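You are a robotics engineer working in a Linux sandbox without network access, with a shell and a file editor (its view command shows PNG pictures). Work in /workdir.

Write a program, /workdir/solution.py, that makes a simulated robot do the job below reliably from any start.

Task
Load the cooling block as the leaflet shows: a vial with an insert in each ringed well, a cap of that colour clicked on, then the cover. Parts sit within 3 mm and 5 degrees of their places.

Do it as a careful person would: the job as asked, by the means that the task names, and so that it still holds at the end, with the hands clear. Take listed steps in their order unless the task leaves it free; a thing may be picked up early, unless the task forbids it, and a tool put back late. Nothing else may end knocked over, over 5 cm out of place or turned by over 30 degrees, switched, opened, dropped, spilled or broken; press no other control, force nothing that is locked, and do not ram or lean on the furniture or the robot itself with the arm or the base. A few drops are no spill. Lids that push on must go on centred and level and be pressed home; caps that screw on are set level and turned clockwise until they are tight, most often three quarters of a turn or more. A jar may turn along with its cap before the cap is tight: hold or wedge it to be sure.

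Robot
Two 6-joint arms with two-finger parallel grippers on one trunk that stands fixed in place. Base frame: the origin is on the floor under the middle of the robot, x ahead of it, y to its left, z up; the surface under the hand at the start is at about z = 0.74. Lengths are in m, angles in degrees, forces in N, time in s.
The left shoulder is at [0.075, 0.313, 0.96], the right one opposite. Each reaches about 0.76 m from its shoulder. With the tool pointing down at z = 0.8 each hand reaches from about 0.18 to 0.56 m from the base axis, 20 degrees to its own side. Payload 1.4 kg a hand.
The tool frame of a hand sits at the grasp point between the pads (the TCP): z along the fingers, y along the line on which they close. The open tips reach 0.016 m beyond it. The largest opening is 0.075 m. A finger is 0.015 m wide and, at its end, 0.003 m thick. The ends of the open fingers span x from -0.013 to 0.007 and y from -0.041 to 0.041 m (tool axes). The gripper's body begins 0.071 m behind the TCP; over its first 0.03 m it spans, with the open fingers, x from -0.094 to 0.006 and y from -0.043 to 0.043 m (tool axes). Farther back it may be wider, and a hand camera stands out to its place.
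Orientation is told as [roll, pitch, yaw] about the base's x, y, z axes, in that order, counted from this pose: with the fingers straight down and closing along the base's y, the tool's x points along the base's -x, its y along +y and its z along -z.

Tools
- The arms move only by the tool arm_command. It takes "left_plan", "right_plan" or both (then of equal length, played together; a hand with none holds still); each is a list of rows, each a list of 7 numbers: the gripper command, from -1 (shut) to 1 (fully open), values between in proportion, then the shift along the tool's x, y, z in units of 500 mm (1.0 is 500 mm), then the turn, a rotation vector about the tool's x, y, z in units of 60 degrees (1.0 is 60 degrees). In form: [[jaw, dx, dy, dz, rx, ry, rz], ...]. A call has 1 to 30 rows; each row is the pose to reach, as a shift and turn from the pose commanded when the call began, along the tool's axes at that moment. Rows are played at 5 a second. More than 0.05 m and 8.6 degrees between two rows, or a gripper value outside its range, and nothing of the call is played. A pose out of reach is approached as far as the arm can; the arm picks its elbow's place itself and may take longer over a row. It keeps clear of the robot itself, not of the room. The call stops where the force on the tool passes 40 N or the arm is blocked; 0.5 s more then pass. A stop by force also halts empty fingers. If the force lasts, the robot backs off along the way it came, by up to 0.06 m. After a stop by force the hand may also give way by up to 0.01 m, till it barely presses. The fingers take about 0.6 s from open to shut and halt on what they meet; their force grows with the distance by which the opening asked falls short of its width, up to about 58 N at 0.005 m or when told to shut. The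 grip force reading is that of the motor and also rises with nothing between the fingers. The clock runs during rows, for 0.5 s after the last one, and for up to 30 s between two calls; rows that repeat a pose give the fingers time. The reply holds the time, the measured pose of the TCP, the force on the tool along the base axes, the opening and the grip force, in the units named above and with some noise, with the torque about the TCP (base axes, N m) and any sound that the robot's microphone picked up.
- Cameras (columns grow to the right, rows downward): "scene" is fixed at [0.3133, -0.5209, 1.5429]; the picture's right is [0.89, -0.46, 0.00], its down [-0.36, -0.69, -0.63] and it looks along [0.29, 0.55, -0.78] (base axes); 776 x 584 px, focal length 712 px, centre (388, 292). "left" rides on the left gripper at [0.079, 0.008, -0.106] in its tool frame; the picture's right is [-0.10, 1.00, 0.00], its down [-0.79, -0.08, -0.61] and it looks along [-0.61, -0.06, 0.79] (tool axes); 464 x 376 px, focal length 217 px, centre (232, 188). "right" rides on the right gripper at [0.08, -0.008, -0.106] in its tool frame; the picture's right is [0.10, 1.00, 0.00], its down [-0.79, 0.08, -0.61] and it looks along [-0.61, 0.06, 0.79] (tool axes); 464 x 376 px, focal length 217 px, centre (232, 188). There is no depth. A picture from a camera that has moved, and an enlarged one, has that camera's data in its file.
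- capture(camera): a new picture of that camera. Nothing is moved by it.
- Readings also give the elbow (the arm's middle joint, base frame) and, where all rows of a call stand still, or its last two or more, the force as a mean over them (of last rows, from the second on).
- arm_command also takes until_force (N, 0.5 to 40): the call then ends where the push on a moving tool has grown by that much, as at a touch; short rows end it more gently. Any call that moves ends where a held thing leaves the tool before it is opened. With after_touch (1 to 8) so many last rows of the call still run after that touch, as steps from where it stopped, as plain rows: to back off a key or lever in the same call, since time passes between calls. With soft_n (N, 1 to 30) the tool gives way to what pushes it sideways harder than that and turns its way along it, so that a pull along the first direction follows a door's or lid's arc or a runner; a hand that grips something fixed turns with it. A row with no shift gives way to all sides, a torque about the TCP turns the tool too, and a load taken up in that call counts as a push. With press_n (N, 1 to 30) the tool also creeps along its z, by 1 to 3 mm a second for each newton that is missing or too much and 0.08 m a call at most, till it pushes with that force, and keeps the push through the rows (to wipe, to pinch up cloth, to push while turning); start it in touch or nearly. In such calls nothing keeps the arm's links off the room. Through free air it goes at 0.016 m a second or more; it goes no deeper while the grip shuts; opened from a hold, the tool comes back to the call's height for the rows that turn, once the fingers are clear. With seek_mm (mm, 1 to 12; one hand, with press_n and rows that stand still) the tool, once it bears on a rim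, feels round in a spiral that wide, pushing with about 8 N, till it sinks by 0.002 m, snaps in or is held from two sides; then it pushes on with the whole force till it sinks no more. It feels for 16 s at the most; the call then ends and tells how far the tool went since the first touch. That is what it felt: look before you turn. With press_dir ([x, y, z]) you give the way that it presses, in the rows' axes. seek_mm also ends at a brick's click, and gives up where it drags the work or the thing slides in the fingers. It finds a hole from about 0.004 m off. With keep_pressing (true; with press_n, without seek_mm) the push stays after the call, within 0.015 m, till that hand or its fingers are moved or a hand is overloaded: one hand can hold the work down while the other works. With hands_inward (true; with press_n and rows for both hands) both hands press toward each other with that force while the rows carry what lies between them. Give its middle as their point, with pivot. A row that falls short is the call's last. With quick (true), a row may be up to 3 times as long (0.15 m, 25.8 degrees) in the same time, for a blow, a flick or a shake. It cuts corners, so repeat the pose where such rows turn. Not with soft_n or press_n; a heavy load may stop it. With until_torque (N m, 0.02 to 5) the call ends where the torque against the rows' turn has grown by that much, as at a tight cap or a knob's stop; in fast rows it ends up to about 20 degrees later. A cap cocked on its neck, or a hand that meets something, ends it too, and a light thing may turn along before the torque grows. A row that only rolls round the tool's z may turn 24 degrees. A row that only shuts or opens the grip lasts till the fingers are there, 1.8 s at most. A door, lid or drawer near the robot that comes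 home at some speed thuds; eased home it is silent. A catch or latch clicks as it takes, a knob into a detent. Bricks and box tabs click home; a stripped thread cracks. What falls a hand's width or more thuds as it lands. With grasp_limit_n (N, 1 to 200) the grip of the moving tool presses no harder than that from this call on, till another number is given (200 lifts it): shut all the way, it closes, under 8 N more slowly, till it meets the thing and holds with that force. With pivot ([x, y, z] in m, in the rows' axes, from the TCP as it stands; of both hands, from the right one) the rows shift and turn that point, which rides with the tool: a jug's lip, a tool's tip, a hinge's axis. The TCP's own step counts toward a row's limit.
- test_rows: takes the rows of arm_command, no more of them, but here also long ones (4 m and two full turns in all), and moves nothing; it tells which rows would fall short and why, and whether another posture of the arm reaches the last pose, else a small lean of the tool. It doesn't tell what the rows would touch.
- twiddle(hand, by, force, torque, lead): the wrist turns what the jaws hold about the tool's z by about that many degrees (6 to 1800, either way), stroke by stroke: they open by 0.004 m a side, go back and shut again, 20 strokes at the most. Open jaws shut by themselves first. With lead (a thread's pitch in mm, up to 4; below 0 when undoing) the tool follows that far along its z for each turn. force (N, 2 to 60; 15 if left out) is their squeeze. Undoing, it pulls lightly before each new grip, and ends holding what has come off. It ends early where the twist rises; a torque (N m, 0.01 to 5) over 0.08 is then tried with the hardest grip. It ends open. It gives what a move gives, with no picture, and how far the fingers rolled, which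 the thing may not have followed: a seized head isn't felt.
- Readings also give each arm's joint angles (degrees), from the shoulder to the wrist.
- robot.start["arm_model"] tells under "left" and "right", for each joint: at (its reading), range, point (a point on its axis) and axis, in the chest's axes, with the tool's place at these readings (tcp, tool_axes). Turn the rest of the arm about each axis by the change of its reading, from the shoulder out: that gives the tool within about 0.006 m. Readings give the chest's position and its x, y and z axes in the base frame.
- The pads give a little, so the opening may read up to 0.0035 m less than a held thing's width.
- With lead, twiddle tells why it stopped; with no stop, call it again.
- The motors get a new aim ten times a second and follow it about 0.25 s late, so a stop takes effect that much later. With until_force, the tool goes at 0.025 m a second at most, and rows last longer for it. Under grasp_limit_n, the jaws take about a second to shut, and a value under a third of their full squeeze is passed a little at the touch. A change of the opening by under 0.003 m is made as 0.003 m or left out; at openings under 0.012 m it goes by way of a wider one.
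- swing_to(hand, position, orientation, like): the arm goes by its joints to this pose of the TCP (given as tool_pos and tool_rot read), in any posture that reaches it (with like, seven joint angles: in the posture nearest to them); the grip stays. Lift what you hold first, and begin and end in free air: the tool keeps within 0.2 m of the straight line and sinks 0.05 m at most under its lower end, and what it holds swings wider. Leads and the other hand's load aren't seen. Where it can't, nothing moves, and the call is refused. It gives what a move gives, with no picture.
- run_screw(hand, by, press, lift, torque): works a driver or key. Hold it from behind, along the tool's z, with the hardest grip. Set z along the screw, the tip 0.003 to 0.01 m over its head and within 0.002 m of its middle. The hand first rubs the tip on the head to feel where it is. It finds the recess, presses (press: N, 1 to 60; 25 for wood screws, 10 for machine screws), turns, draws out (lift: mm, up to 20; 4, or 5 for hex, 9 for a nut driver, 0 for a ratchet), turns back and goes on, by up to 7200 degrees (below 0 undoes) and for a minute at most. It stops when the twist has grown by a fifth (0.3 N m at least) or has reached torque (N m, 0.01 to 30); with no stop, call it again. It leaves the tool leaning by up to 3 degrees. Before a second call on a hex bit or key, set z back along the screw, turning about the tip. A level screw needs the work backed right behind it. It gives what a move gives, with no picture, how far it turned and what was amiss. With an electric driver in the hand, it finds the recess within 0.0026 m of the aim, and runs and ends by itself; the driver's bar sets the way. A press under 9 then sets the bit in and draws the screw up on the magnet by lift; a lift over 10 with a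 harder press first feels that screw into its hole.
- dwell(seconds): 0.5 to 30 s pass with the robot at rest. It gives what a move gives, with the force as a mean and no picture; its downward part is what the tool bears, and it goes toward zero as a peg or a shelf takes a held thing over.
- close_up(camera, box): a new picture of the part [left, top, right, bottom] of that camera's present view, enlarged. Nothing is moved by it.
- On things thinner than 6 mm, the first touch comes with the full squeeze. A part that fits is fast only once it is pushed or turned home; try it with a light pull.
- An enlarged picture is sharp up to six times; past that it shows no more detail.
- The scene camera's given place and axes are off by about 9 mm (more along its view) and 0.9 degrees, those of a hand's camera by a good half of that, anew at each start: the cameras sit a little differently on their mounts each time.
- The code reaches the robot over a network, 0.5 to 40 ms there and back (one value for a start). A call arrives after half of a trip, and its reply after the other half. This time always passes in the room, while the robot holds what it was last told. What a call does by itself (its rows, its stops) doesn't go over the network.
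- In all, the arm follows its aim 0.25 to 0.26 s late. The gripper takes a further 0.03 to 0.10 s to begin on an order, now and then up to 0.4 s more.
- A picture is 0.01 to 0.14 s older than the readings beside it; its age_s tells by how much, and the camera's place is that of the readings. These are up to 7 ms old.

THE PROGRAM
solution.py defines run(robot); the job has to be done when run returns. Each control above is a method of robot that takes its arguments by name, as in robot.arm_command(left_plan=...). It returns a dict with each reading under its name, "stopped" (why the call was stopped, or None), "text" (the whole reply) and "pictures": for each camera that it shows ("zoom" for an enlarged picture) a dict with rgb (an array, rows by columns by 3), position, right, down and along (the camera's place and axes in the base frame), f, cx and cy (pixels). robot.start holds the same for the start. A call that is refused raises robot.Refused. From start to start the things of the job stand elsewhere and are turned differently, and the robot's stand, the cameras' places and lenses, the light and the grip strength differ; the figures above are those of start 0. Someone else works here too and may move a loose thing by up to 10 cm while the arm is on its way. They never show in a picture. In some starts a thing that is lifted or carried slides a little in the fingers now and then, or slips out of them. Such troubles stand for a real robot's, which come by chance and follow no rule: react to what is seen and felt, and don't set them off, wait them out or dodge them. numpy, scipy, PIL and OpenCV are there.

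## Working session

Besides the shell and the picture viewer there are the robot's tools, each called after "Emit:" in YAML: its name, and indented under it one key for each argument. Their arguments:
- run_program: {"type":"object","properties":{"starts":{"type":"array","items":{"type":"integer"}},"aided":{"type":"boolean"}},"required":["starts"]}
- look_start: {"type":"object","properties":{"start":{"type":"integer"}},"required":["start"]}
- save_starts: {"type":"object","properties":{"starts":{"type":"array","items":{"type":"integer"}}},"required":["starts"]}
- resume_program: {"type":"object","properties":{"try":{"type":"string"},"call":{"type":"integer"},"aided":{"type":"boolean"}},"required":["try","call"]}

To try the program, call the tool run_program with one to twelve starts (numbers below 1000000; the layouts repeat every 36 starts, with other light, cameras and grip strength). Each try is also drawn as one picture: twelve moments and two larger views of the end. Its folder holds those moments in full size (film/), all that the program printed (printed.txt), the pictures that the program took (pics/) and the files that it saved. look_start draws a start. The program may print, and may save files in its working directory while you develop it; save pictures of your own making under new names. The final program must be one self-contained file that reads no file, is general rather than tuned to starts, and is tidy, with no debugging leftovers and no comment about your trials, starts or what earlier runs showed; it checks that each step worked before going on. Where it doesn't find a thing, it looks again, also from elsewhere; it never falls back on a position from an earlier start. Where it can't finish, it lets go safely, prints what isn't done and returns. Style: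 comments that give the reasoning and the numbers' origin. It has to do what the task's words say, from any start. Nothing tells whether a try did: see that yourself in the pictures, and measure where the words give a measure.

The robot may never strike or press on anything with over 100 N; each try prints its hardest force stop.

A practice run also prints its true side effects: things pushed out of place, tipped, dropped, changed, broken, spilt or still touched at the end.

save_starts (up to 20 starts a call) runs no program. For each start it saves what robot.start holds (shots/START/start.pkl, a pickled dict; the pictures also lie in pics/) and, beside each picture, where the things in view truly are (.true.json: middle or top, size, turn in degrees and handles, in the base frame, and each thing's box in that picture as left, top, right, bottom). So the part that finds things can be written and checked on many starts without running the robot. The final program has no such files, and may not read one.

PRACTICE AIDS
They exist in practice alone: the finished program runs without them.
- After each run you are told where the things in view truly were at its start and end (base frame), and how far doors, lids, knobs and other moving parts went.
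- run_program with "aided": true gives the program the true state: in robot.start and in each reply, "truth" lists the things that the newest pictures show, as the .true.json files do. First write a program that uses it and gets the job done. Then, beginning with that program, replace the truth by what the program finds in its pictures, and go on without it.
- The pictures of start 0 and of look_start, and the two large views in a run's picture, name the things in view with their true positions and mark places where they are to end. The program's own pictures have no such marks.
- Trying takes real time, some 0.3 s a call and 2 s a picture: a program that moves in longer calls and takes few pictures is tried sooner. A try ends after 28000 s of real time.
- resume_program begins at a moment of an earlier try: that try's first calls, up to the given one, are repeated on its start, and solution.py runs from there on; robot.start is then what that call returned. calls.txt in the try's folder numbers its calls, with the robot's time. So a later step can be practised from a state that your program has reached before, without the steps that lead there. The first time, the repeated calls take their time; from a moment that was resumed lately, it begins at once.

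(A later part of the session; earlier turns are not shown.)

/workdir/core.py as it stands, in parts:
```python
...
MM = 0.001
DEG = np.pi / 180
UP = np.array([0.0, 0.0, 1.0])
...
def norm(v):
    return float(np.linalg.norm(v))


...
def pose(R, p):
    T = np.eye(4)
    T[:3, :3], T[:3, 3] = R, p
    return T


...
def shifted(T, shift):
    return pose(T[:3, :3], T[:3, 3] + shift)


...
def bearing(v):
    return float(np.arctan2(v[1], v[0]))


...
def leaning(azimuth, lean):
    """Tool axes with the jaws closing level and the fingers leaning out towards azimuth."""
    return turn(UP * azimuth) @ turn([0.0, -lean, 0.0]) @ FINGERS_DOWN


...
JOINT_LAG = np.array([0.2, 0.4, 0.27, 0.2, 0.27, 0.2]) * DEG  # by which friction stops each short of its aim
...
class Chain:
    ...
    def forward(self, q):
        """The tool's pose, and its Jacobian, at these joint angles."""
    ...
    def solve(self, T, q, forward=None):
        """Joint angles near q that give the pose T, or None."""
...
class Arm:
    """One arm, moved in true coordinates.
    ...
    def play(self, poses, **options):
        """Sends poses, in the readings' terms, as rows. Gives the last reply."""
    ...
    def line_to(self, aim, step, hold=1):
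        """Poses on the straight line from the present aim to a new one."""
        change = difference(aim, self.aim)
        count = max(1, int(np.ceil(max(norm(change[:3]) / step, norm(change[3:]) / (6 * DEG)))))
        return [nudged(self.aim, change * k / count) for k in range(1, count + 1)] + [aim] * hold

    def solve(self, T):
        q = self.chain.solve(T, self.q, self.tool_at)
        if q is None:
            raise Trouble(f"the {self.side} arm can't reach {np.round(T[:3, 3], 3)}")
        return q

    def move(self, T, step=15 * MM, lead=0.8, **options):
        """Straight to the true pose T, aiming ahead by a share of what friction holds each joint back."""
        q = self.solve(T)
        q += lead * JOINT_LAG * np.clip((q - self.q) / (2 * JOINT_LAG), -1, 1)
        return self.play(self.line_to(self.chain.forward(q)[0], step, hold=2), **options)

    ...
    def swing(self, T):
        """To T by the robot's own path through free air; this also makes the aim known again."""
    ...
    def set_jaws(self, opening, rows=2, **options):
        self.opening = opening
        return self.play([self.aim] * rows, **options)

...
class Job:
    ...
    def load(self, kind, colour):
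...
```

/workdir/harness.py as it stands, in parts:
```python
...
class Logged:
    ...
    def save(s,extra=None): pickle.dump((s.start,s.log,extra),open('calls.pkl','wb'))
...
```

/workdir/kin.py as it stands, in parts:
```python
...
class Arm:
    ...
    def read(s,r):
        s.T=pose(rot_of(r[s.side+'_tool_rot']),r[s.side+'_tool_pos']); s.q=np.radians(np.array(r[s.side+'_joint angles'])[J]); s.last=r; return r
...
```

```bash
cd /workdir && cat src/j_job.py; cat listing.py mont.py viz.py sf.py load2.py
```

```text
# ---------------------------------------------------------------- the job

CLEAR_Z = TABLE_Z + 72 * MM  # what is carried passes this high: 15 mm over a capped vial
GRIP_FORCE = 20


class Job:
    def __init__(self, robot):
        self.robot = robot
        self.left, self.right = Arm(robot, "left"), Arm(robot, "right")
        self.bench = Bench()
        self.rings = {}
        self.loaded = {}

    def log(self, *a):
        pass

    def well(self, colour):
        return apply(self.bench.block, WELLS[self.rings[colour]])

    def stance(self, arm, point, swing, lean):
        """A pose with the TCP at point, turned by swing from the arm's own direction, leaning as reach needs."""
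        for more in (0, 5, 10, 15, 20):
            T = pose(leaning(bearing(point - arm.shoulder) + swing * DEG, (lean + more) * DEG), point)
            if arm.joints_for(T) is not None:
                return T
        return None

    def visit(self, arm, point, swing, lean):
        T = self.stance(arm, point, swing, lean)
        if T is None:
            return False
        try:
            arm.swing(T)
        except self.robot.Refused:
            return False
        return True

    # -- getting the bearings

    def locate_block(self):
        """Looks down from high up till the block's wells and its three rings show."""
        arm = self.left
        for x, y in ((0.44, 0.12), (0.42, 0.0), (0.46, 0.22), (0.36, 0.05)):
            if not self.visit(arm, np.array([x, y, 0.95]), 5, 5):
                continue
            for across in (-0.12, 0.0, -0.24):
                middle = np.array([x + 0.08, y + across, BLOCK_TOP_Z])
                view = arm.look(middle, 0.16)
                found = find_block(view, middle, 0.16)
                if found:
                    block, spots, wells = found
                    arm.learn(view.q, camera_from_spots(view, spots, wells, block))
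                    view = arm.look(block[:3, 3], 0.09)
                    view.camera = register(view, block, slack=6 * MM)
                    rings = ring_colours(view, block) if view.camera is not None else {}
                    if len(set(rings.values())) == 3:
                        self.bench.block, self.rings = block, rings
                        arm.learn(view.q, view.camera)
                        return
        raise Trouble("the block with its three rings wasn't found")

    def sight(self, arm):
        """One sighting of the block for the arm's error model; tells whether there was one."""
        block = self.bench.block
        if len(arm.sightings) < 4:  # the model may still miss by more than a well's pitch
            view = arm.look(block[:3, 3], 0.16)
            found = find_block(view, block[:3, 3], 0.16)
            if not found:
                return False
            wells = found[2] * np.sign(found[0][:3, 0] @ block[:3, 0])
            arm.learn(view.q, camera_from_spots(view, found[1], wells, block))
        view = arm.look(block[:3, 3], 0.09)
        camera = register(view, block, self.rings.values(), 6 * MM)
        if camera is not None:
            arm.learn(view.q, camera)
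        return camera is not None

    def find_fingers(self, arm):
        """Finds where the fingertips truly are before the camera; tells whether they showed."""
        view = arm.look(apply(arm.tool, np.array([0, 0, 8 * MM])), 0.052)
        view.camera, view.hidden[:] = arm.mount, 0
        freedom = motions(np.eye(3), [5 * MM] * 3, [0, 0, 0.4 * DEG])
        fit = fit_outline(Fingers(arm.width), np.eye(4), [view], freedom, np.zeros(3), 11 * MM)
        self.log("fingers", arm.side, fit.share, difference(fit.T, np.eye(4)) * 1000)
        if fit.share > 0.7:
            arm.seat = inverse(fit.T) @ arm.mount
        return fit.share > 0.7

    def calibrate(self, arm, stances):
        """Shows the arm the block from several stances, coming lower as its errors become known."""
        fingers = False
        for offset, swing, lean in stances:
            point = self.bench.block[:3, 3] + offset
            point[2] = max(point[2], 0.93 - 0.04 * len(arm.sightings))
            if self.visit(arm, point, swing, lean):
                self.sight(arm)
                fingers = fingers or (lean > 20 and self.find_fingers(arm))  # leaning, they show against the leaflet
        if len(arm.sightings) < 3 or not fingers:
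            raise Trouble(f"the {arm.side} hand's true place couldn't be measured")

    def get_bearings(self):
        self.right.swing(pose(leaning(0, 0), [0.36, -0.33, 0.98]))
        self.locate_block()
        self.calibrate(self.left, [((-0.05, 0.06, 0.12), 0, 20), ((-0.03, 0, 0.08), -15, 32), ((-0.03, 0.03, 0.08), 25, 28),
                                   ((0, 0.22, 0.08), -45, 25), ((-0.05, 0.2, 0.16), -25, 5)])
        self.calibrate(self.right, [((-0.1, -0.1, 0.18), 0, 10), ((-0.08, -0.07, 0.13), 0, 25), ((-0.05, -0.17, 0.14), 25, 10),
                                    ((-0.08, -0.05, 0.1), 20, 30)])
        self.bench.wall_x = self.bench.block[0, 3] + 0.095

    def watch(self):
        """Parks the right hand where its camera sees the wells from the other side."""
        corner = self.bench.block[:3, 3] + [-0.03, -0.03, 0]
        self.right.swing(pose(leaning(35 * DEG, 33 * DEG), corner - 0.15 * heading(35 * DEG) + 0.08 * UP))
        self.sight(self.right)

    # -- looking

    def anchor(self, arm, view):
        """Corrects a view's camera, and the arm's place, by the board in it."""
        camera, share = seen_from(self.bench.board, view)
        if share > 0.5:
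            arm.trust(view, camera)
        return share > 0.5

    def survey(self):
        arm, bench = self.left, self.bench
        middle = bench.block[:3, 3] * [1, 1, 0] + [0, 0.2, BOARD_TOP_Z]
        views = []
        for offset, swing, lean in (((-0.02, 0, 0.17), 0, 0), ((-0.02, -0.06, 0.16), 25, 5), ((-0.02, 0.06, 0.16), -25, 5)):
            if self.visit(arm, middle + offset, swing, lean):
                views.append(arm.look(middle, 0.17))
        bench.board = find_board(views, middle, 0.16)
        for view in views:
            self.anchor(arm, view)
        bench.parts = [part for kind in KINDS for part in bench.search(kind, views, middle, 0.15, 3 if kind in (VIAL, INSERT) else 1)]
        self.log("survey", [(p.kind.name, p.upright, p.middle.round(3)) for p in bench.parts])

    # -- carrying

    def travel(self, T, below):
        """Up, across and down to T; below is how far the hand or its load hangs under the TCP."""
        arm = self.left
        height = CLEAR_Z + below
        if arm.tool[2, 3] < height - 3 * MM:
            arm.shift(UP * (height - arm.tool[2, 3] + 4 * MM), 12 * MM)
        if not arm.aim_known:
            arm.swing(arm.tool)
        arm.bias = np.eye(4)
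        over = shifted(T, UP * max(height - T[2, 3], 0))
        arm.move(over, 30 * MM)

    def pick(self, part, grasp):
        arm = self.left
        arm.opening = grasp.opening
        self.travel(grasp.tool, 20 * MM)
        reach = part.kind.length - grasp.height + 10 * MM  # from here the fingertips are just above it
        for lift in (reach, 0.0):
            view = arm.look(part.middle, 0.06)
            self.anchor(arm, view)
            fit = part.fit([view], 0.6)
            self.log("pick look", fit.share, fit.visible, (fit.T[:3, 3] - part.T[:3, 3]) * 1000)
            part.T = fit.T
            T = shifted(grasp.tool_for(part), lift * UP)
            if not lift:
                arm.settle(shifted(T, reach * UP), 1.2 * MM, 4 * MM)
            arm.move(T, 6 * MM)
        ok = arm.settle(T, 1.2 * MM, 1.0 * MM)
        self.log("at grasp", ok, difference(T, arm.tool) * 1000)
        reply = arm.set_jaws(0.0, 5, grasp_limit_n=GRIP_FORCE)
        self.log("grip", arm.width, reply["left_finger_force"])
        grip = inverse(arm.tool) @ part.T
        # the pads centre it
        grip[1, 3] -= (grip[:3, 3] + grasp.height * grip[:3, 2])[1]
        self.grip = grip
        self.bench.parts.remove(part)

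    def look_both(self, point, part):
        views = []
        for arm, half in ((self.left, 0.045), (self.right, 0.04)):
            view = arm.look(point, half)
            self.left.hide_hand(view, self.left.tool)
            hidden = view.hidden.copy()
            for other in self.bench.parts + [part]:
                view.hide(apply(other.T, other.kind.surface(20 * MM)), 1.5 * MM)
            camera = register(view, self.bench.block, self.rings.values(), 3 * MM)
            view.hidden = hidden
            if camera is not None:
                arm.trust(view, camera)
            else:
                self.log("no registration", arm.side)
            views.append(view)
        return views

    def measure(self, part, point):
        arm = self.left
        part.T = arm.tool @ self.grip
        views = self.look_both(point, part)
        part.T = arm.tool @ self.grip
        tool = arm.tool
        freedom = motions(tool[:3, :3], np.array([1.5, 0.6, 1.5]) * MM, np.array([1, 2, 1]) * DEG)
        fit = fit_outline(part, part.T, views, freedom, apply(tool, PAD), 4 * MM)
        self.log("held", fit.shares, fit.visible, difference(inverse(tool) @ fit.T, self.grip) * 1000)
        part.T = fit.T
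        self.grip = inverse(tool) @ fit.T
        self.last = views, part
        return views

    def tool_to_put(self, part, foot):
        """The tool's pose that stands the held part upright with its foot here."""
        return nudged(self.left.tool, np.r_[foot - part.at(0), turn_between(part.axis, UP)], part.at(0))

    def fit_in(self, part, grasp, colour):
        arm = self.left
        mouth = self.well(colour) if part.kind is VIAL else self.loaded[colour].top
        natural = bearing(mouth - arm.shoulder)
        for swing in (5, 0, 10, -10):
            R = leaning(natural + swing * DEG, grasp.lean)
            T = pose(R, mouth + 8 * MM * UP - R @ self.grip[:3, 3])
            if arm.joints_for(T) is not None:
                break
        self.travel(T, T[2, 3] - mouth[2] - 8 * MM)
        arm.move(T, 8 * MM)
        for k in range(6):
            views = self.measure(part, mouth + 6 * MM * UP)
            if part.kind is not VIAL and k == 0:
                vial = self.loaded[colour]
                fit = fit_outline(vial, vial.T, views, motions(np.eye(3), [0.3 * MM] * 3, [1 * DEG, 1 * DEG, 0]), vial.at(9 * MM), 2 * MM)
                self.log("vial", fit.shares, fit.visible, difference(fit.T, vial.T) * 1000)
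                vial.T = fit.T
                mouth = vial.top
            error = part.at(0) - mouth
            self.log("error", error * 1000, "tilt", turn_between(UP, part.axis) / DEG)
            if norm(error[:2]) < 0.7 * MM and error[2] < 4 * MM:
                break
            T = self.tool_to_put(part, mouth + 2.5 * MM * UP)
            arm.move(T, 3 * MM) if k == 0 else arm.nudge(T)
        before = arm.tool
        reply = arm.press(12 if part.kind in CAPS.values() else 5, seek_mm=3)
        self.log("seek", reply["text"].split("\n")[:2], reply["stopped"], difference(arm.tool, before) * 1000, arm.force)
        self.measure(part, mouth + 6 * MM * UP)
        self.log("after", (part.at(0) - mouth) * 1000, turn_between(UP, part.axis) / DEG)
        arm.set_jaws(grasp.opening, 3)
        arm.shift(0.03 * UP)
        if part.kind is VIAL:
            part.T = pose(np.eye(3), flat(mouth) + HOLE_FLOOR_Z * UP)
            self.loaded[colour] = part
            self.bench.parts.append(part)

    def load(self, kind, colour):
        arm = self.left
        part = min((p for p in self.bench.parts if p.kind is kind and p not in self.loaded.values()), key=lambda p: p.middle[1])
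        mouth = self.well(colour) + 0.075 * UP
        leans = [l for l in (20, 25, 30, 35, 40) if arm.joints_for(pose(leaning(bearing(mouth - arm.shoulder), l * DEG), mouth)) is not None]
        grasp = next(g for g in upright_grasps(self.bench, arm, part, leans) if arm.joints_for(shifted(g.tool, 0.08 * UP)) is not None)
        self.log("==", kind.name, colour, "az", grasp.azimuth / DEG, "lean", grasp.lean / DEG, grasp.opening)
        self.pick(part, grasp)
        self.fit_in(part, grasp, colour)

    def run(self):
        self.get_bearings()
        self.watch()
        self.survey()
        for kind in (VIAL, INSERT, None):
            for colour in ("green", "yellow", "red"):
                self.load(kind or CAPS[colour], colour)
import json,pickle,sys
import numpy as np
def things(s):
    out=[]
    for c in ['scene','right','left']:
        for t in json.load(open(f'shots/{s}/pics/000_{c}.true.json'))['things']:
            if not any(t['name']==o['name'] and t.get('centre')==o.get('centre') for o in out): out.append(t)
    return out
if __name__=='__main__':
  for s in range(36):
    T=things(s)
    st=pickle.load(open(f'shots/{s}/start.pkl','rb'))
    print('==',s,'L',st['left_tool_pos'],'R',st['right_tool_pos'],'cam',st['pictures']['scene']['position'],st['pictures']['scene']['f'])
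    for t in sorted(T,key=lambda t:t['name']):
        print('   ',t['name'],t.get('centre'),t.get('size'),t.get('yaw'),t.get('tilt'),{k:v for k,v in t.items() if k not in('name','centre','size','yaw','tilt','box','foot_top_z')} or '')
import sys
from PIL import Image, ImageDraw
def mont(files,out,cols=3,scale=1.0,labels=None):
    ims=[Image.open(f).convert('RGB') if isinstance(f,str) else Image.fromarray(f) for f in files]
    ims=[i.resize((int(i.width*scale),int(i.height*scale)),Image.LANCZOS) for i in ims]
    w=max(i.width for i in ims); h=max(i.height for i in ims)
    rows=(len(ims)+cols-1)//cols
    W=Image.new('RGB',(w*cols,h*rows))
    for k,(i,f) in enumerate(zip(ims,files)):
        lab=labels[k] if labels else (f.split('/')[-1][:-4] if isinstance(f,str) else str(k))
        ImageDraw.Draw(i).text((3,3),lab,fill=(255,0,255),font_size=14)
        W.paste(i,((k%cols)*w,(k//cols)*h))
    W.save(out)
if __name__=='__main__':
    mont(sys.argv[3:],'v/m.png',int(sys.argv[1]),float(sys.argv[2]))
from core import *
def draw(view,items,zoom=2,gamma=0.8):
    im=cv2.resize(view.rgb,None,fx=zoom,fy=zoom,interpolation=cv2.INTER_CUBIC)
    im=(255*(im/255.)**gamma).astype(np.uint8)
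    for pts,col in items:
        uv=view.project(pts); ok=view.shows(uv)
        for (u,v),o in zip((uv+.5)*zoom-.5,ok):
            if abs(u)<5000 and abs(v)<5000: cv2.circle(im,(int(u*16),int(v*16)),14 if o else 8,col if o else (128,0,128),-1,cv2.LINE_AA,4)
    return im
import sys,glob
from mont import mont
d=sys.argv[1]; fs=[]
for n in sys.argv[2].split(','):
    g=sorted(glob.glob(f'{d}/fits/{int(n.split(":")[0]):04d}_*.jpg')); fs+=[g[int(n.split(':')[1])]] if ':' in n else g[:1]
mont(fs,'v/m.png',int(sys.argv[3]) if len(sys.argv)>3 else 1,float(sys.argv[4]) if len(sys.argv)>4 else 1)
import harness,exp2,io,contextlib,pickle
from core import *
def load(s):
    rp=harness.Replay(f'runs/011_start{s}')
    with contextlib.redirect_stdout(io.StringIO()):
        out=exp2.run(rp)
    return (*out,rp.start['truth'])
```

View /workdir/start0/pics/000_scene.png

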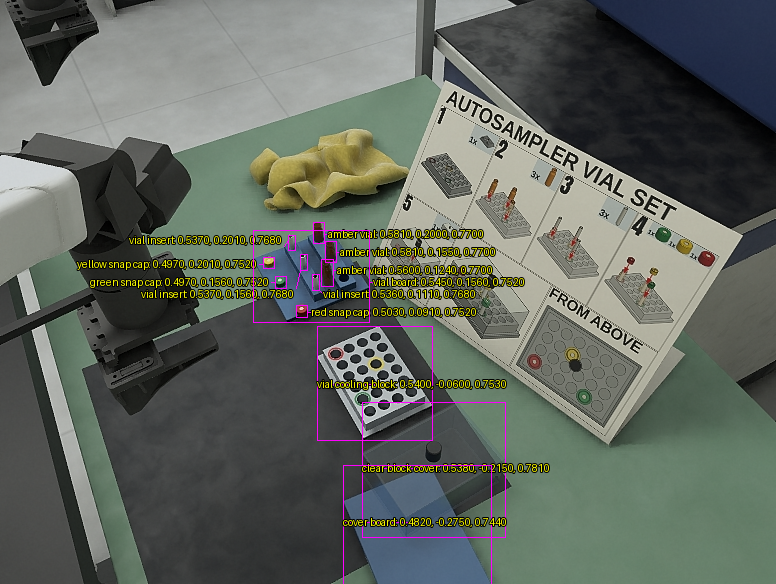

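```bash
cd /workdir && ls runs; ls runs/015_start8; cat runs/015_start8/log.txt | cut -c1-330 | head -120
```

```text
002_start1
004_start0
005_start7
005_start8
006_start8
007_start8
008_start31
009_start31
010_start1
010_start13
010_start30
010_start35
011_start37
011_start47
011_start49
011_start71
012_start38
013_start38
014_start38
015_start8
calls.pkl
calls.txt
film
film.png
fits
log.txt
pics
printed.txt
solution.py
[15] fingers left 0.995 [ -1.9    0.38  -2.2    0.     0.   -10.52]
[34] fingers right 0.973 [ 1.85 -1.68  5.76  0.    0.    0.65]
[54] survey [('vial', np.True_, array([0.53, 0.21, 0.77])), ('vial', np.True_, array([0.54, 0.17, 0.77])), ('vial', np.True_, array([0.52, 0.26, 0.77])), ('insert', np.True_, array([0.48, 0.25, 0.77])), ('insert', np.True_, array([0.49, 0.16, 0.77])), ('insert', np.True_, array([0.49, 0.2 , 0.77])), ('red cap', np.True_, array([
[54] == vial green az -15.6 lean 25.0 0.0247
[56] pick look 0.907 [108] [ 0.41 -0.09 -0.01]
[58] pick look 0.892 [111] [-0.09  0.06 -0.02]
[59] at grasp True [ 0.47 -0.14 -0.24 -0.06 -1.3   1.3 ]
[60] grip 0.0138 16.0
[65] held [0.93 0.88] [75 86] [ 0.33  0.14 -1.55 -9.29 -6.3   4.53]
[65] error [-1.89  1.78  8.75] tilt [ 0.81  0.14 -0.  ]
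[68] held [0.86 0.98] [85 86] [ 0.01 -0.14  0.11 10.5  -3.2  -4.86]
[68] error [-2.13 -0.21  3.7 ] tilt [-0.56  0.3   0.  ]
[71] held [0.83 0.78] [87 86] [-0.06 -0.01 -0.03 -0.31 -2.24  0.13]
[71] error [-2.12  0.83  0.29] tilt [-0.29  0.49  0.  ]
[74] held [0.84 0.94] [83 86] [ 0.09  0.03 -0.   -0.69  6.15  0.33]
[74] error [ 0.86 -0.84  2.52] tilt [-0.23  0.3   0.  ]
[77] held [0.82 0.95] [84 86] [-0.01  0.07  0.05 -1.64 -0.83  0.8 ]
[77] error [1.84 0.28 2.52] tilt [ 0.1  -0.02  0.  ]
[80] held [0.85 0.98] [84 86] [-0.03  0.   -0.    0.83 -0.19 -0.38]
[80] error [1.44 0.6  1.74] tilt [ 0.1   0.02 -0.  ]
[82] seek ['clock: 77.8', 'left_tool_pos: [0.4592, -0.0346, 0.8]'] None [  1.33   1.05  -4.99 -42.94 -44.17 -15.97] [-7.   4.6  6.8]
[84] held [0.74 0.89] [77 57] [ 1.83  0.1  -0.69 -5.82 54.01  2.77]
[84] after [ 0.69 -0.65 -2.66] [-0.32 -0.18  0.  ]
[86] == vial yellow az -10.7 lean 25.0 0.0247
[91] pick look 0.852 [108] [-0.12  0.68  0.03]
[93] pick look 0.876 [113] [-0.15 -0.09  0.06]
[97] at grasp True [ 1.03 -0.18  0.44 -0.32 -0.72  0.03]
[98] grip 0.0138 17.1
[103] held [0.87 0.91] [69 76] [  0.25  -0.1   -1.89  -5.99 -13.97   3.01]
[103] error [-1.28 -0.73  9.95] tilt [ 0.14 -0.33  0.  ]
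[106] held [0.86 0.82] [80 76] [-0.02  0.09  0.05 -8.44 -3.93  3.81]
[106] error [-0.31 -0.29  4.03] tilt [ 0.37 -0.6   0.  ]
[109] held [0.73 0.86] [85 77] [-0.03  0.06  0.1  -4.34 -5.69  1.96]
[109] error [-0.16  1.18  1.61] tilt [ 0.29 -0.61  0.  ]
[112] held [0.75 0.83] [83 77] [ 0.04 -0.02 -0.07  3.68  3.98 -1.63]
[112] error [ 0.69 -0.4   1.36] tilt [-0.11  0.4   0.  ]
[115] held [0.75 0.86] [84 76] [-0.05 -0.   -0.03 -0.11 -1.42  0.05]
[115] error [ 0.37 -0.14  0.95] tilt [-0.11  0.38  0.  ]
[116] seek ['clock: 128.1', 'left_tool_pos: [0.4991, 0.0054, 0.7825]'] None [  0.2    1.03 -20.32 -25.62 -26.87 -21.27] [-0.6 -1.2  7.4]
[118] held [0.78 0.5 ] [32  9] [ 0.64  0.43 -0.06 -3.45 26.45  1.72]
[118] after [  0.49  -0.4  -18.  ] [-0.83  0.07  0.  ]
[120] == vial red az -5.5 lean 25.0 0.0247
[125] pick look 0.852 [108] [-0.4   0.4   0.29]
[127] pick look 0.839 [118] [-0.43  0.23  0.18]
[133] at grasp True [ 0.58 -0.46 -0.39  0.52 -0.72  0.43]
[134] grip 0.0138 16.4
[139] held [0.93 0.89] [73 84] [  0.2    0.4   -1.46 -15.99 -18.9    7.6 ]
[139] error [-1.67 -1.1   9.79] tilt [ 0.67 -0.78  0.  ]
[142] held [0.86 0.86] [83 84] [ 0.   -0.09  0.09  9.19  2.   -4.14]
[142] error [-1.57 -0.31  2.05] tilt [-0.27  0.43  0.  ]
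[145] held [0.76 0.86] [86 84] [ -0.07   0.11  -0.02 -10.98 -11.5    4.91]
[145] error [-0.89  0.59  2.13] tilt [ 0.03 -0.48  0.  ]
[148] held [0.78 0.89] [86 83] [ 0.02  0.05  0.01 -7.57  2.17  3.27]
[148] error [0.06 0.12 2.2 ] tilt [ 0.45 -0.65  0.  ]
[149] seek ['clock: 179.0', 'left_tool_pos: [0.458, 0.0443, 0.7988]'] None [  0.06   0.03  -6.02 -16.76 -27.26  -4.04] [-5.9  3.6  8. ]
[151] held [0.86 0.83] [71 53] [ 0.49 -0.24 -0.08 21.01 15.17 -9.46]
[151] after [ 0.79 -0.66 -2.53] [-1.29 -0.92  0.  ]
[153] == insert green az -17.9 lean 25.0 0.0179
[158] pick look 0.436 [110] [-2.8  -1.99  0.24]
[160] pick look 0.492 [122] [-2.39 -0.23  0.39]
[166] at grasp False [ 1.32 -0.72  2.05 -3.29 -5.91 -0.15]
[167] grip 0.0064 41.8
[172] held [0.89 0.19] [88 90] [ 2.43  0.27 -2.73 -7.68 24.76  3.63]
[172] vial [0.74 0.79] [ 96 112] [ 0.22 -0.22  0.17  4.18 -0.7   0.  ]
[172] error [-3.9   3.37  8.44] tilt [ 1.82  1.33 -0.  ]
[175] held [0.82 0.07] [88 84] [-2.1  -0.21 -0.04  2.32 -1.55 -1.33]
[175] error [-2.28 -0.27 -1.13] tilt [ 0.44  0.57 -0.  ]
[178] held [0.85 0.13] [95 90] [  1.38   0.11   1.85  -1.23 -17.3    0.66]
[178] error [-0.69 -1.47  0.55] tilt [-0.87 -0.89  0.  ]
[181] held [0.88 0.12] [84 89] [ 0.34 -0.04 -0.86  1.13 27.58 -0.65]
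[181] error [ 0.23 -0.81  8.17] tilt [ 0.2   0.56 -0.  ]
[184] held [0.94 0.12] [81 86] [-0.3   0.   -1.26 -0.23  6.71  0.1 ]
[184] error [ 2.35 -0.98  8.32] tilt [ 0.17  0.47 -0.  ]
[187] held [0.87 0.06] [89 85] [ -0.93  -0.07   0.03   1.93 -23.22  -0.95]
[187] error [ 0.6   1.72 -0.72] tilt [-0.55 -0.36  0.  ]
[189] seek ['clock: 233.6', 'left_tool_pos: [0.4578, -0.0341, 0.808]'] None [ -0.06  -0.09 -30.05 -45.99 -52.25  -1.65] [0.6 0.  6.5]
[191] held [0.01 0.25] [71 72] [ -1.05  -0.23   0.9    2.4  -21.39  -1.18]
[191] after [  3.36  -2.19 -28.2 ] [-3.81 -4.37  0.  ]
[193] == insert yellow az -12.7 lean 25.0 0.0179
[198] pick look 0.377 [106] [-2.29 -1.2   0.13]
[200] pick look 0.508 [124] [-2.77 -1.32  0.26]
[207] at grasp False [ 1.78 -0.23  1.35 -1.6  -8.31  3.06]
[208] grip 0.0062 43.4
[213] held [0.88 0.24] [82 87] [ 2.08 -0.03 -0.79 -1.13 21.85  0.62]
[213] vial [0.81 0.91] [ 96 104] [ 0.2  -0.33 -0.01  5.11  3.03  0.  ]
[213] error [-2.28  3.33  8.59] tilt [ 1.16  1.14 -0.  ]
[216] held [0.89 0.44] [92 89] [ -1.57  -0.08   0.05   3.43 -69.5   -1.45]
[216] error [-1.71  1.75 -0.69] tilt [-1.77 -3.02  0.  ]
[219] held [0.88 0.58] [89 92] [ 1.15 -0.03  1.08  1.3  23.8  -0.57]
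[219] error [ 0.89 -0.95  7.15] tilt [-0.23 -0.06  0.  ]
[222] held [0.85 0.25] [89 92] [ 0.01 -0.    0.08 -1.46  2.02  0.61]
[222] error [ 2.2  -1.86  5.6 ] tilt [-0.21 -0.16  0.  ]
[225] held [0.8  0.13] [101  92] [ -0.7    0.01   0.05   2.85 -63.28  -1.04]
[225] error [ 0.95 -0.98  1.9 ] tilt [-1.91 -2.96  0.  ]
[228] held [0.85 0.14] [101  93] [ -0.42  -0.04  -0.04   0.99 -15.03  -0.36]
[228] error [-0.41 -0.47  1.95] tilt [-0.84 -1.25  0.  ]
[229] seek ['clock: 288.0', 'left_tool_pos: [0.4995, 0.001, 0.8088]'] None [  0.15  -0.6  -34.14  -5.86 -24.54   6.81] [-5.   4.5  7. ]
[231] held [0.01 0.01] [74 68] [-0.89 -0.05  0.26 -0.51  6.31  0.05]
[231] after [  2.37  -1.39 -30.75] [-1.  -2.5  0. ]
[233] == insert red az -7.0 lean 25.0 0.0179
[238] pick look 0.272 [103] [-0.2  -2.91  0.16]
[240] pick look 0.257 [105] [ 0.3  -1.34  0.19]
[243] at grasp True [-0.95 -0.11 -0.81 -0.49  0.08  0.15]
[244] grip 0 44.6
[249] held [0.15 0.  ] [91 94] [ 0.04  0.5   0.21 -2.11 -0.5   1.52]
[249] vial [0.93 0.8 ] [ 95 122] [ 0.1   0.07  0.09  0.91 -0.87  0.  ]
[249] error [1.23 1.29 8.05] tilt [ 0.12 -0.29  0.  ]
[252] held [0.14 0.  ] [94 88] [ -3.41   1.3   -0.09  -2.63 -32.07   2.87]
[252] error [4.25 0.26 4.92] tilt [-0.6  -1.91  0.  ]
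[255] held [0.11 0.02] [94 85] [ -3.39   0.84   0.17  -2.31 -31.76   1.13]
[255] error [2.97 1.08 1.67] tilt [-0.58 -1.94  0.  ]
[258] held [0.16 0.  ] [83 82] [ -4.59   1.57  -0.55 -22.84 -52.31   7.53]
[258] error [ 5.37 -0.54  4.14] tilt [-0.56 -4.04  0.  ]
[261] held [0.11 0.  ] [76 77] [ -3.54  -0.38  -1.04  -5.77 -35.21   5.66]
[261] error [ 1.51 -3.32  6.03] tilt [-0.35 -2.67  0.  ]
[264] held [0.04 0.  ] [73 79] [ 0.29 -0.42  0.   15.37  5.34 -4.85]
[264] error [-1.9  -2.66  3.08] tilt [-0.94  0.29  0.  ]
[266] seek ['clock: 339.3', 'left_tool_pos: [0.4529, 0.0435, 0.8066]'] None [  1.2    0.19 -30.71 -36.45 -26.11 -22.55] [ 0.6 -1.4  5.8]
[268] held [0.17 0.  ] [70 76] [ 1.49 -1.92  0.08 29.07 16.45 -2.56]
[268] after [ -0.43  -5.49 -27.31] [-3.93  0.41  0.  ]
```

```bash
cd /workdir && cat > exp4.py <<'E'
"""press on the mat with aim offsets, to identify joint stiffness"""
import pickle, numpy as np
from core import *
import harness
def run(robot):
    r=harness.Logged(robot); arm=Arm(r,'left'); data=[]
    K=np.array([80,80,80,10,10,10.])
    def rec(tag,reply):
        qa=arm.chain.solve(arm.aim,arm.q)
        data.append((tag,qa,arm.q.copy(),np.r_[reply['left_contact_force'],reply['left_ft_torque']],arm.read.copy(),reply['stopped']))
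    for p,lean in (((0.37,0.05),25),((0.33,0.1),5)):
        p=np.r_[p,0.80]
        T=pose(leaning(bearing(p-arm.shoulder),lean*DEG),p)
        arm.swing(T); arm.set_jaws(0.0,5,grasp_limit_n=20)
        reply=arm.move(shifted(T,-0.07*UP),3*MM,until_force=3)
        q0=arm.q.copy(); T0=arm.read.copy()
        arm.swing(shifted(T0,0.02*UP)); arm.move(shifted(T0,0.002*UP),3*MM)
        for F in (0,1,2,4,8,12,16,22,28,16,8,2,0):
            J=arm.chain.forward(q0)[1]
            qa=q0+J[:3].T@(-F*UP)/K
            reply=arm.play(arm.line_to(arm.chain.forward(qa)[0],4*MM,hold=3))
            rec((lean,F),reply)
            if reply['stopped']: break
        arm.swing(T)
    pickle.dump((data,arm.chain),open('exp.pkl','wb')); r.save()
E
cat > solution.py <<'E'
import sys; sys.path.insert(0,'/workdir')
from exp4 import run
E
```

```text
(no output)
```

Emit:
run_program:
  starts: [0]

```text
start 0: the program ran to its end; ended at 75 s after 44 calls; force stops 0; side effects: none; picture: runs/016_start0/film.png
truly, at the start (base frame, m): amber vial middle [0.581, 0.2, 0.77], turned -91.0 degrees; vial insert middle [0.537, 0.201, 0.768], turned -91.0 degrees; amber vial middle [0.581, 0.155, 0.77], turned -91.0 degrees; vial insert middle [0.537, 0.156, 0.768], turned -91.0 degrees; amber vial middle [0.56, 0.124, 0.77], turned 93.0 degrees; vial insert middle [0.536, 0.111, 0.768], turned -91.0 degrees; clear block cover middle [0.538, -0.215, 0.781], turned 4.0 degrees; red snap cap middle [0.503, 0.091, 0.752], turned 25.0 degrees; yellow snap cap middle [0.497, 0.201, 0.752], turned -91.0 degrees; green snap cap middle [0.497, 0.156, 0.752], turned -91.0 degrees; vial cooling block middle [0.54, -0.06, 0.753], turned -90.0 degrees; cover board middle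 [0.482, -0.275, 0.744], turned -95.0 degrees; vial board middle [0.545, 0.156, 0.752], turned -91.0 degrees
truly, at the end (base frame, m): amber vial middle [0.581, 0.2, 0.77], turned -91.0 degrees; vial insert middle [0.537, 0.201, 0.768], turned -91.0 degrees; amber vial middle [0.581, 0.155, 0.77], turned -91.0 degrees; vial insert middle [0.537, 0.156, 0.768], turned -91.0 degrees; amber vial middle [0.56, 0.124, 0.77], turned 93.0 degrees; vial insert middle [0.536, 0.111, 0.768], turned -91.0 degrees; clear block cover middle [0.538, -0.215, 0.781], turned 4.0 degrees; red snap cap middle [0.503, 0.091, 0.752], turned 25.0 degrees; yellow snap cap middle [0.497, 0.201, 0.752], turned -91.0 degrees; green snap cap middle [0.497, 0.156, 0.752], turned -91.0 degrees; vial board middle [0.545, 0.156, 0.752], turned -91.0 degrees; vial cooling block middle [0.54, -0.06, 0.753], turned -90.0 degrees; cover board middle [0.482, -0.275, 0.744], turned -95.0 degrees; yellow duster middle [0.658, 0.346, 0.757], its own corners [[0.551, 0.416, 0.741], [0.554, 0.314, 0.741], [0.747, 0.337, 0.741], [0.698, 0.455, 0.741]], 33% lying open
```

```bash
cd /workdir && cat > an7.py <<'E'
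import pickle,sys
from core import *
np.set_printoptions(precision=2,suppress=True,linewidth=200)
data,chain=pickle.load(open(sys.argv[1]+'/exp.pkl','rb'))
X=[];Y=[]
for tag,qa,q,W,read,st in data:
    T,J=chain.forward(q); tau=J.T@W
    print(tag,'F',W[:3],'p',read[:3,3]*1000,'dq',(qa-q)/DEG,'tau',tau,st)
    X.append(qa-q);Y.append(tau)
X=np.array(X);Y=np.array(Y)
for j in range(6): print(j,np.polyfit(X[:,j],Y[:,j],1))
E
python an7.py runs/016_start0
```

```text
(25, 0) F [0.8 0.4 0.2] p [368.6  49.8 788.6] dq [ 0.02  0.35  0.03 -0.27 -0.03 -0.07] tau [-0.32 -0.07 -0.13 -0.03  0.11 -0.02] None
(25, 1) F [-0.3 -0.2  0.3] p [367.3  51.2 786. ] dq [ 0.07  0.33  0.01  0.15 -0.01 -0.03] tau [ 0.14 -0.08 -0.02  0.02 -0.07  0.02] None
(25, 2) F [-1.2  1.2  0.7] p [362.9  54.9 781.9] dq [ 0.13  0.3  -0.18 -0.02  0.12  0.03] tau [-0.1   0.05  0.53  0.37  0.05  0.02] None
(25, 4) F [ 0.5 -0.2  0.3] p [358.7  57.9 777. ] dq [ 0.04  0.23  0.06  0.11 -0.01 -0.06] tau [-0.05 -0.22 -0.3  -0.16  0.01 -0.01] None
(25, 8) F [ 0.5 -0.3  1.5] p [347.8  66.3 766.4] dq [-0.05  0.21  0.06  0.33 -0.1  -0.05] tau [-0.01 -0.65 -0.58 -0.21 -0.01 -0.02] None
(25, 12) F [0.  0.  2.5] p [337.5  74.3 758.2] dq [-0.05  0.4   0.18  0.42  0.01 -0.05] tau [ 0.   -0.86 -0.51 -0.08  0.01 -0.  ] None
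(25, 16) F [ 0.7 -0.7  4.7] p [336.6  74.4 757.6] dq [-0.12  1.33  1.02  1.55  0.03 -0.03] tau [-0.01 -1.79 -1.36 -0.36  0.    0.05] None
(25, 22) F [ 1.1 -1.  11.4] p [335.6  75.6 757. ] dq [-0.07  2.91  2.    3.48  0.02 -0.09] tau [ 0.03 -4.18 -2.92 -0.67 -0.06  0.02] None
(25, 28) F [ 0.7 -1.1 16.6] p [334.3  76.6 756.1] dq [-0.03  4.4   3.06  5.33  0.14 -0.05] tau [ 0.12 -5.79 -3.73 -0.64 -0.06  0.05] None
(25, 16) F [0.5 0.5 4.9] p [336.4  74.4 757.6] dq [-0.14  1.41  0.86  1.73  0.02 -0.05] tau [-0.26 -1.68 -1.02 -0.16  0.1  -0.01] None
(25, 8) F [-0.3 -0.2 -1.5] p [343.2  70.2 761.4] dq [ 0.06 -0.5  -0.02 -0.38  0.11 -0.04] tau [ 0.14  0.55  0.36  0.08 -0.07  0.01] None
(25, 2) F [ 1.2  0.2 -1.4] p [361.   55.9 777.4] dq [ 0.03 -0.47 -0.03 -0.2   0.02  0.02] tau [-0.36  0.37 -0.   -0.12  0.17 -0.04] None
(25, 0) F [ 1.  -1.8 -1. ] p [366.6  50.8 783.7] dq [-0.04 -0.49  0.23 -0.54  0.03  0.06] tau [ 0.33 -0.   -0.57 -0.43 -0.17  0.02] None
(5, 0) F [-1.3  1.   1. ] p [327.6 100.7 800. ] dq [-0.06  0.13 -0.18 -0.15 -0.   -0.06] tau [-0.02 -0.08  0.43  0.4   0.02  0.01] None
(5, 1) F [-0.7  0.6  0. ] p [328.1 100.2 799.8] dq [-0.07  0.36 -0.1  -0.05 -0.01 -0.07] tau [-0.01  0.16  0.37  0.23  0.04 -0.02] None
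(5, 2) F [-0.8  0.1  0.8] p [327.6 100.4 798.2] dq [-0.1   0.32  0.01 -0.09  0.   -0.  ] tau [ 0.14 -0.15  0.12  0.18 -0.05  0.01] None
(5, 4) F [ 0.6 -1.2  0.2] p [326.2 101.8 795.4] dq [-0.05  0.44 -0.01 -0.15  0.   -0.05] tau [ 0.18 -0.28 -0.52 -0.3  -0.09  0.05] None
(5, 8) F [0.3 0.1 0.8] p [323.2 104.2 788.2] dq [ 0.02  0.34  0.01 -0.09  0.11  0.02] tau [-0.1  -0.29 -0.22 -0.03  0.05 -0.  ] None
(5, 12) F [ 0.5 -1.3  1.3] p [320.4 105.8 782.1] dq [-0.06  0.33  0.21 -0.2   0.12  0.13] tau [ 0.23 -0.6  -0.68 -0.24 -0.14  0.04] None
(5, 16) F [-0.1  0.2  0. ] p [316.2 108.7 775.4] dq [-0.09  0.44 -0.03 -0.09  0.12  0.1 ] tau [-0.03  0.08  0.12  0.09  0.04 -0.  ] None
(5, 22) F [-0.3  0.1  0.2] p [310.4 113.2 765.2] dq [-0.04  0.25  0.07 -0.27  0.12 -0.05] tau [ 0.05  0.02  0.12  0.1  -0.02 -0.02] None
(5, 28) F [ 0.3 -0.5  1. ] p [304.6 117.4 756.9] dq [-0.06  0.7  -0.34  0.01  0.13 -0.07] tau [ 0.04 -0.37 -0.33 -0.05 -0.02  0.04] None
(5, 16) F [ 0.2 -1.4 -0.9] p [314.4 109.8 770.8] dq [-0.15 -0.42 -0.03  0.07  0.01 -0.15] tau [ 0.31  0.07 -0.28 -0.28 -0.16  0.05] None
(5, 8) F [ 0.   0.5 -1.2] p [320.9 105.4 783.8] dq [-0.09 -0.45 -0.04 -0.05  0.   -0.09] tau [-0.12  0.34  0.24 -0.05  0.08 -0.03] None
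(5, 2) F [-0.1  0.4 -0.1] p [326.  101.8 793.4] dq [-0.07 -0.48 -0.09  0.12 -0.   -0.07] tau [-0.05  0.1   0.16  0.09  0.01 -0.05] None
(5, 0) F [ 0.3  0.4 -0.8] p [327.2 100.4 797. ] dq [-0.13 -0.39 -0.19  0.18 -0.01 -0.13] tau [-0.17  0.24  0.13 -0.03  0.1  -0.02] None
0 [-17.81  -0.01]
1 [-72.55   0.  ]
2 [-71.89  -0.09]
3 [-7.5  -0.03]
4 [-14.21   0.  ]
5 [3.19 0.01]
```

```bash
cd /workdir && cat > exp5.py <<'E'
"""fine moves with wrist joints only"""
import pickle, numpy as np
from core import *
import harness
def run(robot):
    r=harness.Logged(robot); arm=Arm(r,'left'); data=[]
    rng=np.random.default_rng(1)
    p=np.r_[0.47,0.0,0.85]
    T=pose(leaning(bearing(p-arm.shoulder),25*DEG),p)
    for mode in ('wrist','all','wristslow'):
      for rep in range(3):
        arm.swing(shifted(T,0.02*UP)); arm.move(T,5*MM)
        for k in range(8):
            q0=arm.q.copy(); J=arm.chain.forward(q0)[1]
            d=rng.normal(size=2)*1.0*MM
            dq=np.zeros(6)
            if mode=='all': dq=np.linalg.solve(J,np.r_[d,0,0,0,0])
            else: dq[3:5]=np.linalg.solve(J[:2,3:5],d)
            qa=q0+dq+JOINT_LAG*np.sign(dq)
            before=arm.read.copy()
            arm.play(arm.line_to(arm.chain.forward(qa)[0],(0.5 if mode=='wristslow' else 4)*MM,hold=2))
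            data.append((mode,dq,qa-q0,arm.q-q0,d,arm.read[:3,3]-before[:3,3]))
    pickle.dump((data,arm.chain),open('exp.pkl','wb')); r.save()
E
cat > solution.py <<'E'
import sys; sys.path.insert(0,'/workdir')
from exp5 import run
E
cat > an8.py <<'E'
import pickle,sys
from core import *
np.set_printoptions(precision=2,suppress=True,linewidth=200)
data,chain=pickle.load(open(sys.argv[1]+'/exp.pkl','rb'))
for mode in dict.fromkeys(d[0] for d in data):
    D=[d for d in data if d[0]==mode]
    e=np.array([d[5][:2]-d[4] for d in D])*1000
    print(mode,'rms',np.sqrt((e**2).mean(0)),'median',np.median(np.linalg.norm(e,axis=1)),'joint rms',np.sqrt(np.mean([(d[3]-d[1])**2 for d in D],0))/DEG)
for d in data[:16]: print(d[0],d[2]/DEG,d[3]/DEG,d[4]*1000,d[5]*1000)
E
```

```text
(no output)
```

Emit:
run_program:
  starts: [0]

```text
start 0: the program ran to its end; ended at 143 s after 99 calls; force stops 0; side effects: none; picture: runs/017_start0/film.png
truly, at the start (base frame, m): amber vial middle [0.581, 0.2, 0.77], turned -91.0 degrees; vial insert middle [0.537, 0.201, 0.768], turned -91.0 degrees; amber vial middle [0.581, 0.155, 0.77], turned -91.0 degrees; vial insert middle [0.537, 0.156, 0.768], turned -91.0 degrees; amber vial middle [0.56, 0.124, 0.77], turned 93.0 degrees; vial insert middle [0.536, 0.111, 0.768], turned -91.0 degrees; clear block cover middle [0.538, -0.215, 0.781], turned 4.0 degrees; red snap cap middle [0.503, 0.091, 0.752], turned 25.0 degrees; yellow snap cap middle [0.497, 0.201, 0.752], turned -91.0 degrees; green snap cap middle [0.497, 0.156, 0.752], turned -91.0 degrees; vial cooling block middle [0.54, -0.06, 0.753], turned -90.0 degrees; cover board middle [0.482, -0.275, 0.744], turned -95.0 degrees; vial board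 middle [0.545, 0.156, 0.752], turned -91.0 degrees
truly, at the end (base frame, m): amber vial middle [0.581, 0.2, 0.77], turned -91.0 degrees; vial insert middle [0.537, 0.201, 0.768], turned -91.0 degrees; amber vial middle [0.581, 0.155, 0.77], turned -91.0 degrees; vial insert middle [0.537, 0.156, 0.768], turned -91.0 degrees; amber vial middle [0.56, 0.124, 0.77], turned 93.0 degrees; vial insert middle [0.536, 0.111, 0.768], turned -91.0 degrees; clear block cover middle [0.538, -0.215, 0.781], turned 4.0 degrees; red snap cap middle [0.503, 0.091, 0.752], turned 25.0 degrees; yellow snap cap middle [0.497, 0.201, 0.752], turned -91.0 degrees; green snap cap middle [0.497, 0.156, 0.752], turned -91.0 degrees; vial cooling block middle [0.54, -0.06, 0.753], turned -90.0 degrees; vial board middle [0.545, 0.156, 0.752], turned -91.0 degrees; cover board middle [0.482, -0.275, 0.744], turned -95.0 degrees; vial set leaflet middle [0.783, -0.054, 0.873], turned -72.0 degrees; yellow duster middle [0.658, 0.346, 0.757], its own corners [[0.551, 0.416, 0.741], [0.554, 0.314, 0.741], [0.747, 0.337, 0.741], [0.698, 0.455, 0.741]], 33% lying open
```

```bash
cd /workdir && python an8.py runs/017_start0
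```

```text
wrist rms [0.61 0.73] median 0.7358198124167942 joint rms [0.05 0.07 0.21 0.25 0.14 0.07]
all rms [0.6 0.6] median 0.713648456693869 joint rms [0.07 0.14 0.34 0.3  0.06 0.08]
wristslow rms [0.61 0.55] median 0.6602271040565666 joint rms [0.06 0.06 0.22 0.26 0.14 0.05]
wrist [0.   0.   0.   0.25 0.57 0.  ] [-0.01 -0.04  0.32 -0.08  0.38  0.17] [0.35 0.82] [-0.4  1.6 -1.3]
wrist [ 0.    0.    0.   -0.45 -0.57  0.  ] [ 0.03 -0.03  0.22 -0.49 -0.38  0.03] [ 0.33 -1.3 ] [-0.1 -1.7 -0.4]
wrist [ 0.    0.    0.   -0.31  0.58  0.  ] [ 0.04  0.02  0.08 -0.3   0.42  0.04] [0.91 0.45] [ 1.1  0.2 -0.3]
wrist [0.   0.   0.   0.39 0.32 0.  ] [ 0.04 -0.01  0.12  0.29  0.21  0.03] [-0.54  0.58] [-1.3  1.3 -0.9]
wrist [ 0.    0.    0.   -0.23  0.43  0.  ] [-0.07  0.12  0.11 -0.42  0.13 -0.15] [0.36 0.29] [ 1.4  0.3 -1.1]
wrist [0.   0.   0.   0.27 0.43 0.  ] [ 0.01 -0.04  0.24  0.01  0.2   0.01] [0.03 0.55] [-0.7  1.1 -0.9]
wrist [ 0.    0.    0.    0.32 -0.47  0.  ] [ 0.02 -0.05  0.16  0.4  -0.14 -0.07] [-0.74 -0.16] [-2.2  1.  -0.8]
wrist [0.   0.   0.   0.38 0.34 0.  ] [ 0.06  0.09 -0.2   0.82  0.42  0.05] [-0.48  0.6 ] [-1.6  2.  -0.5]
wrist [ 0.    0.    0.   -0.25 -0.34  0.  ] [ 0.04 -0.08 -0.   -0.02 -0.28  0.03] [ 0.04 -0.29] [-0.5 -1.1  0.7]
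wrist [ 0.    0.    0.    0.32 -0.5   0.  ] [-0.01  0.11 -0.2   0.39 -0.3  -0.01] [-0.78 -0.26] [-1.1 -0.2 -0.3]
wrist [ 0.    0.    0.   -0.24 -0.34  0.  ] [ 0.   -0.1  -0.03 -0.07 -0.16  0.09] [ 0.01 -0.28] [ 0.2 -0.8  1.1]
wrist [ 0.    0.    0.   -0.31  0.81  0.  ] [-0.01  0.06  0.15 -0.41  0.46 -0.1 ] [1.29 1.01] [ 1.5  0.7 -0.9]
wrist [ 0.    0.    0.    0.46 -1.35  0.  ] [-0.04  0.1  -0.42  0.72 -1.18  0.05] [-2.71 -1.89] [-2.6 -1.9  0.7]
wrist [ 0.    0.    0.   -0.23 -0.42  0.  ] [-0.05 -0.06  0.06 -0.1  -0.32 -0.04] [-0.17 -0.42] [-0.1 -0.5  0.3]
wrist [ 0.    0.    0.   -0.21  0.37  0.  ] [-0.01  0.08 -0.22  0.03  0.1  -0.01] [0.21 0.22] [ 0.9 -0.2  0.4]
wrist [ 0.    0.    0.   -0.77  0.39  0.  ] [-0.03  0.07 -0.32 -0.35  0.03  0.06] [ 2.12 -1.11] [ 2.6 -1.5  1.5]
```

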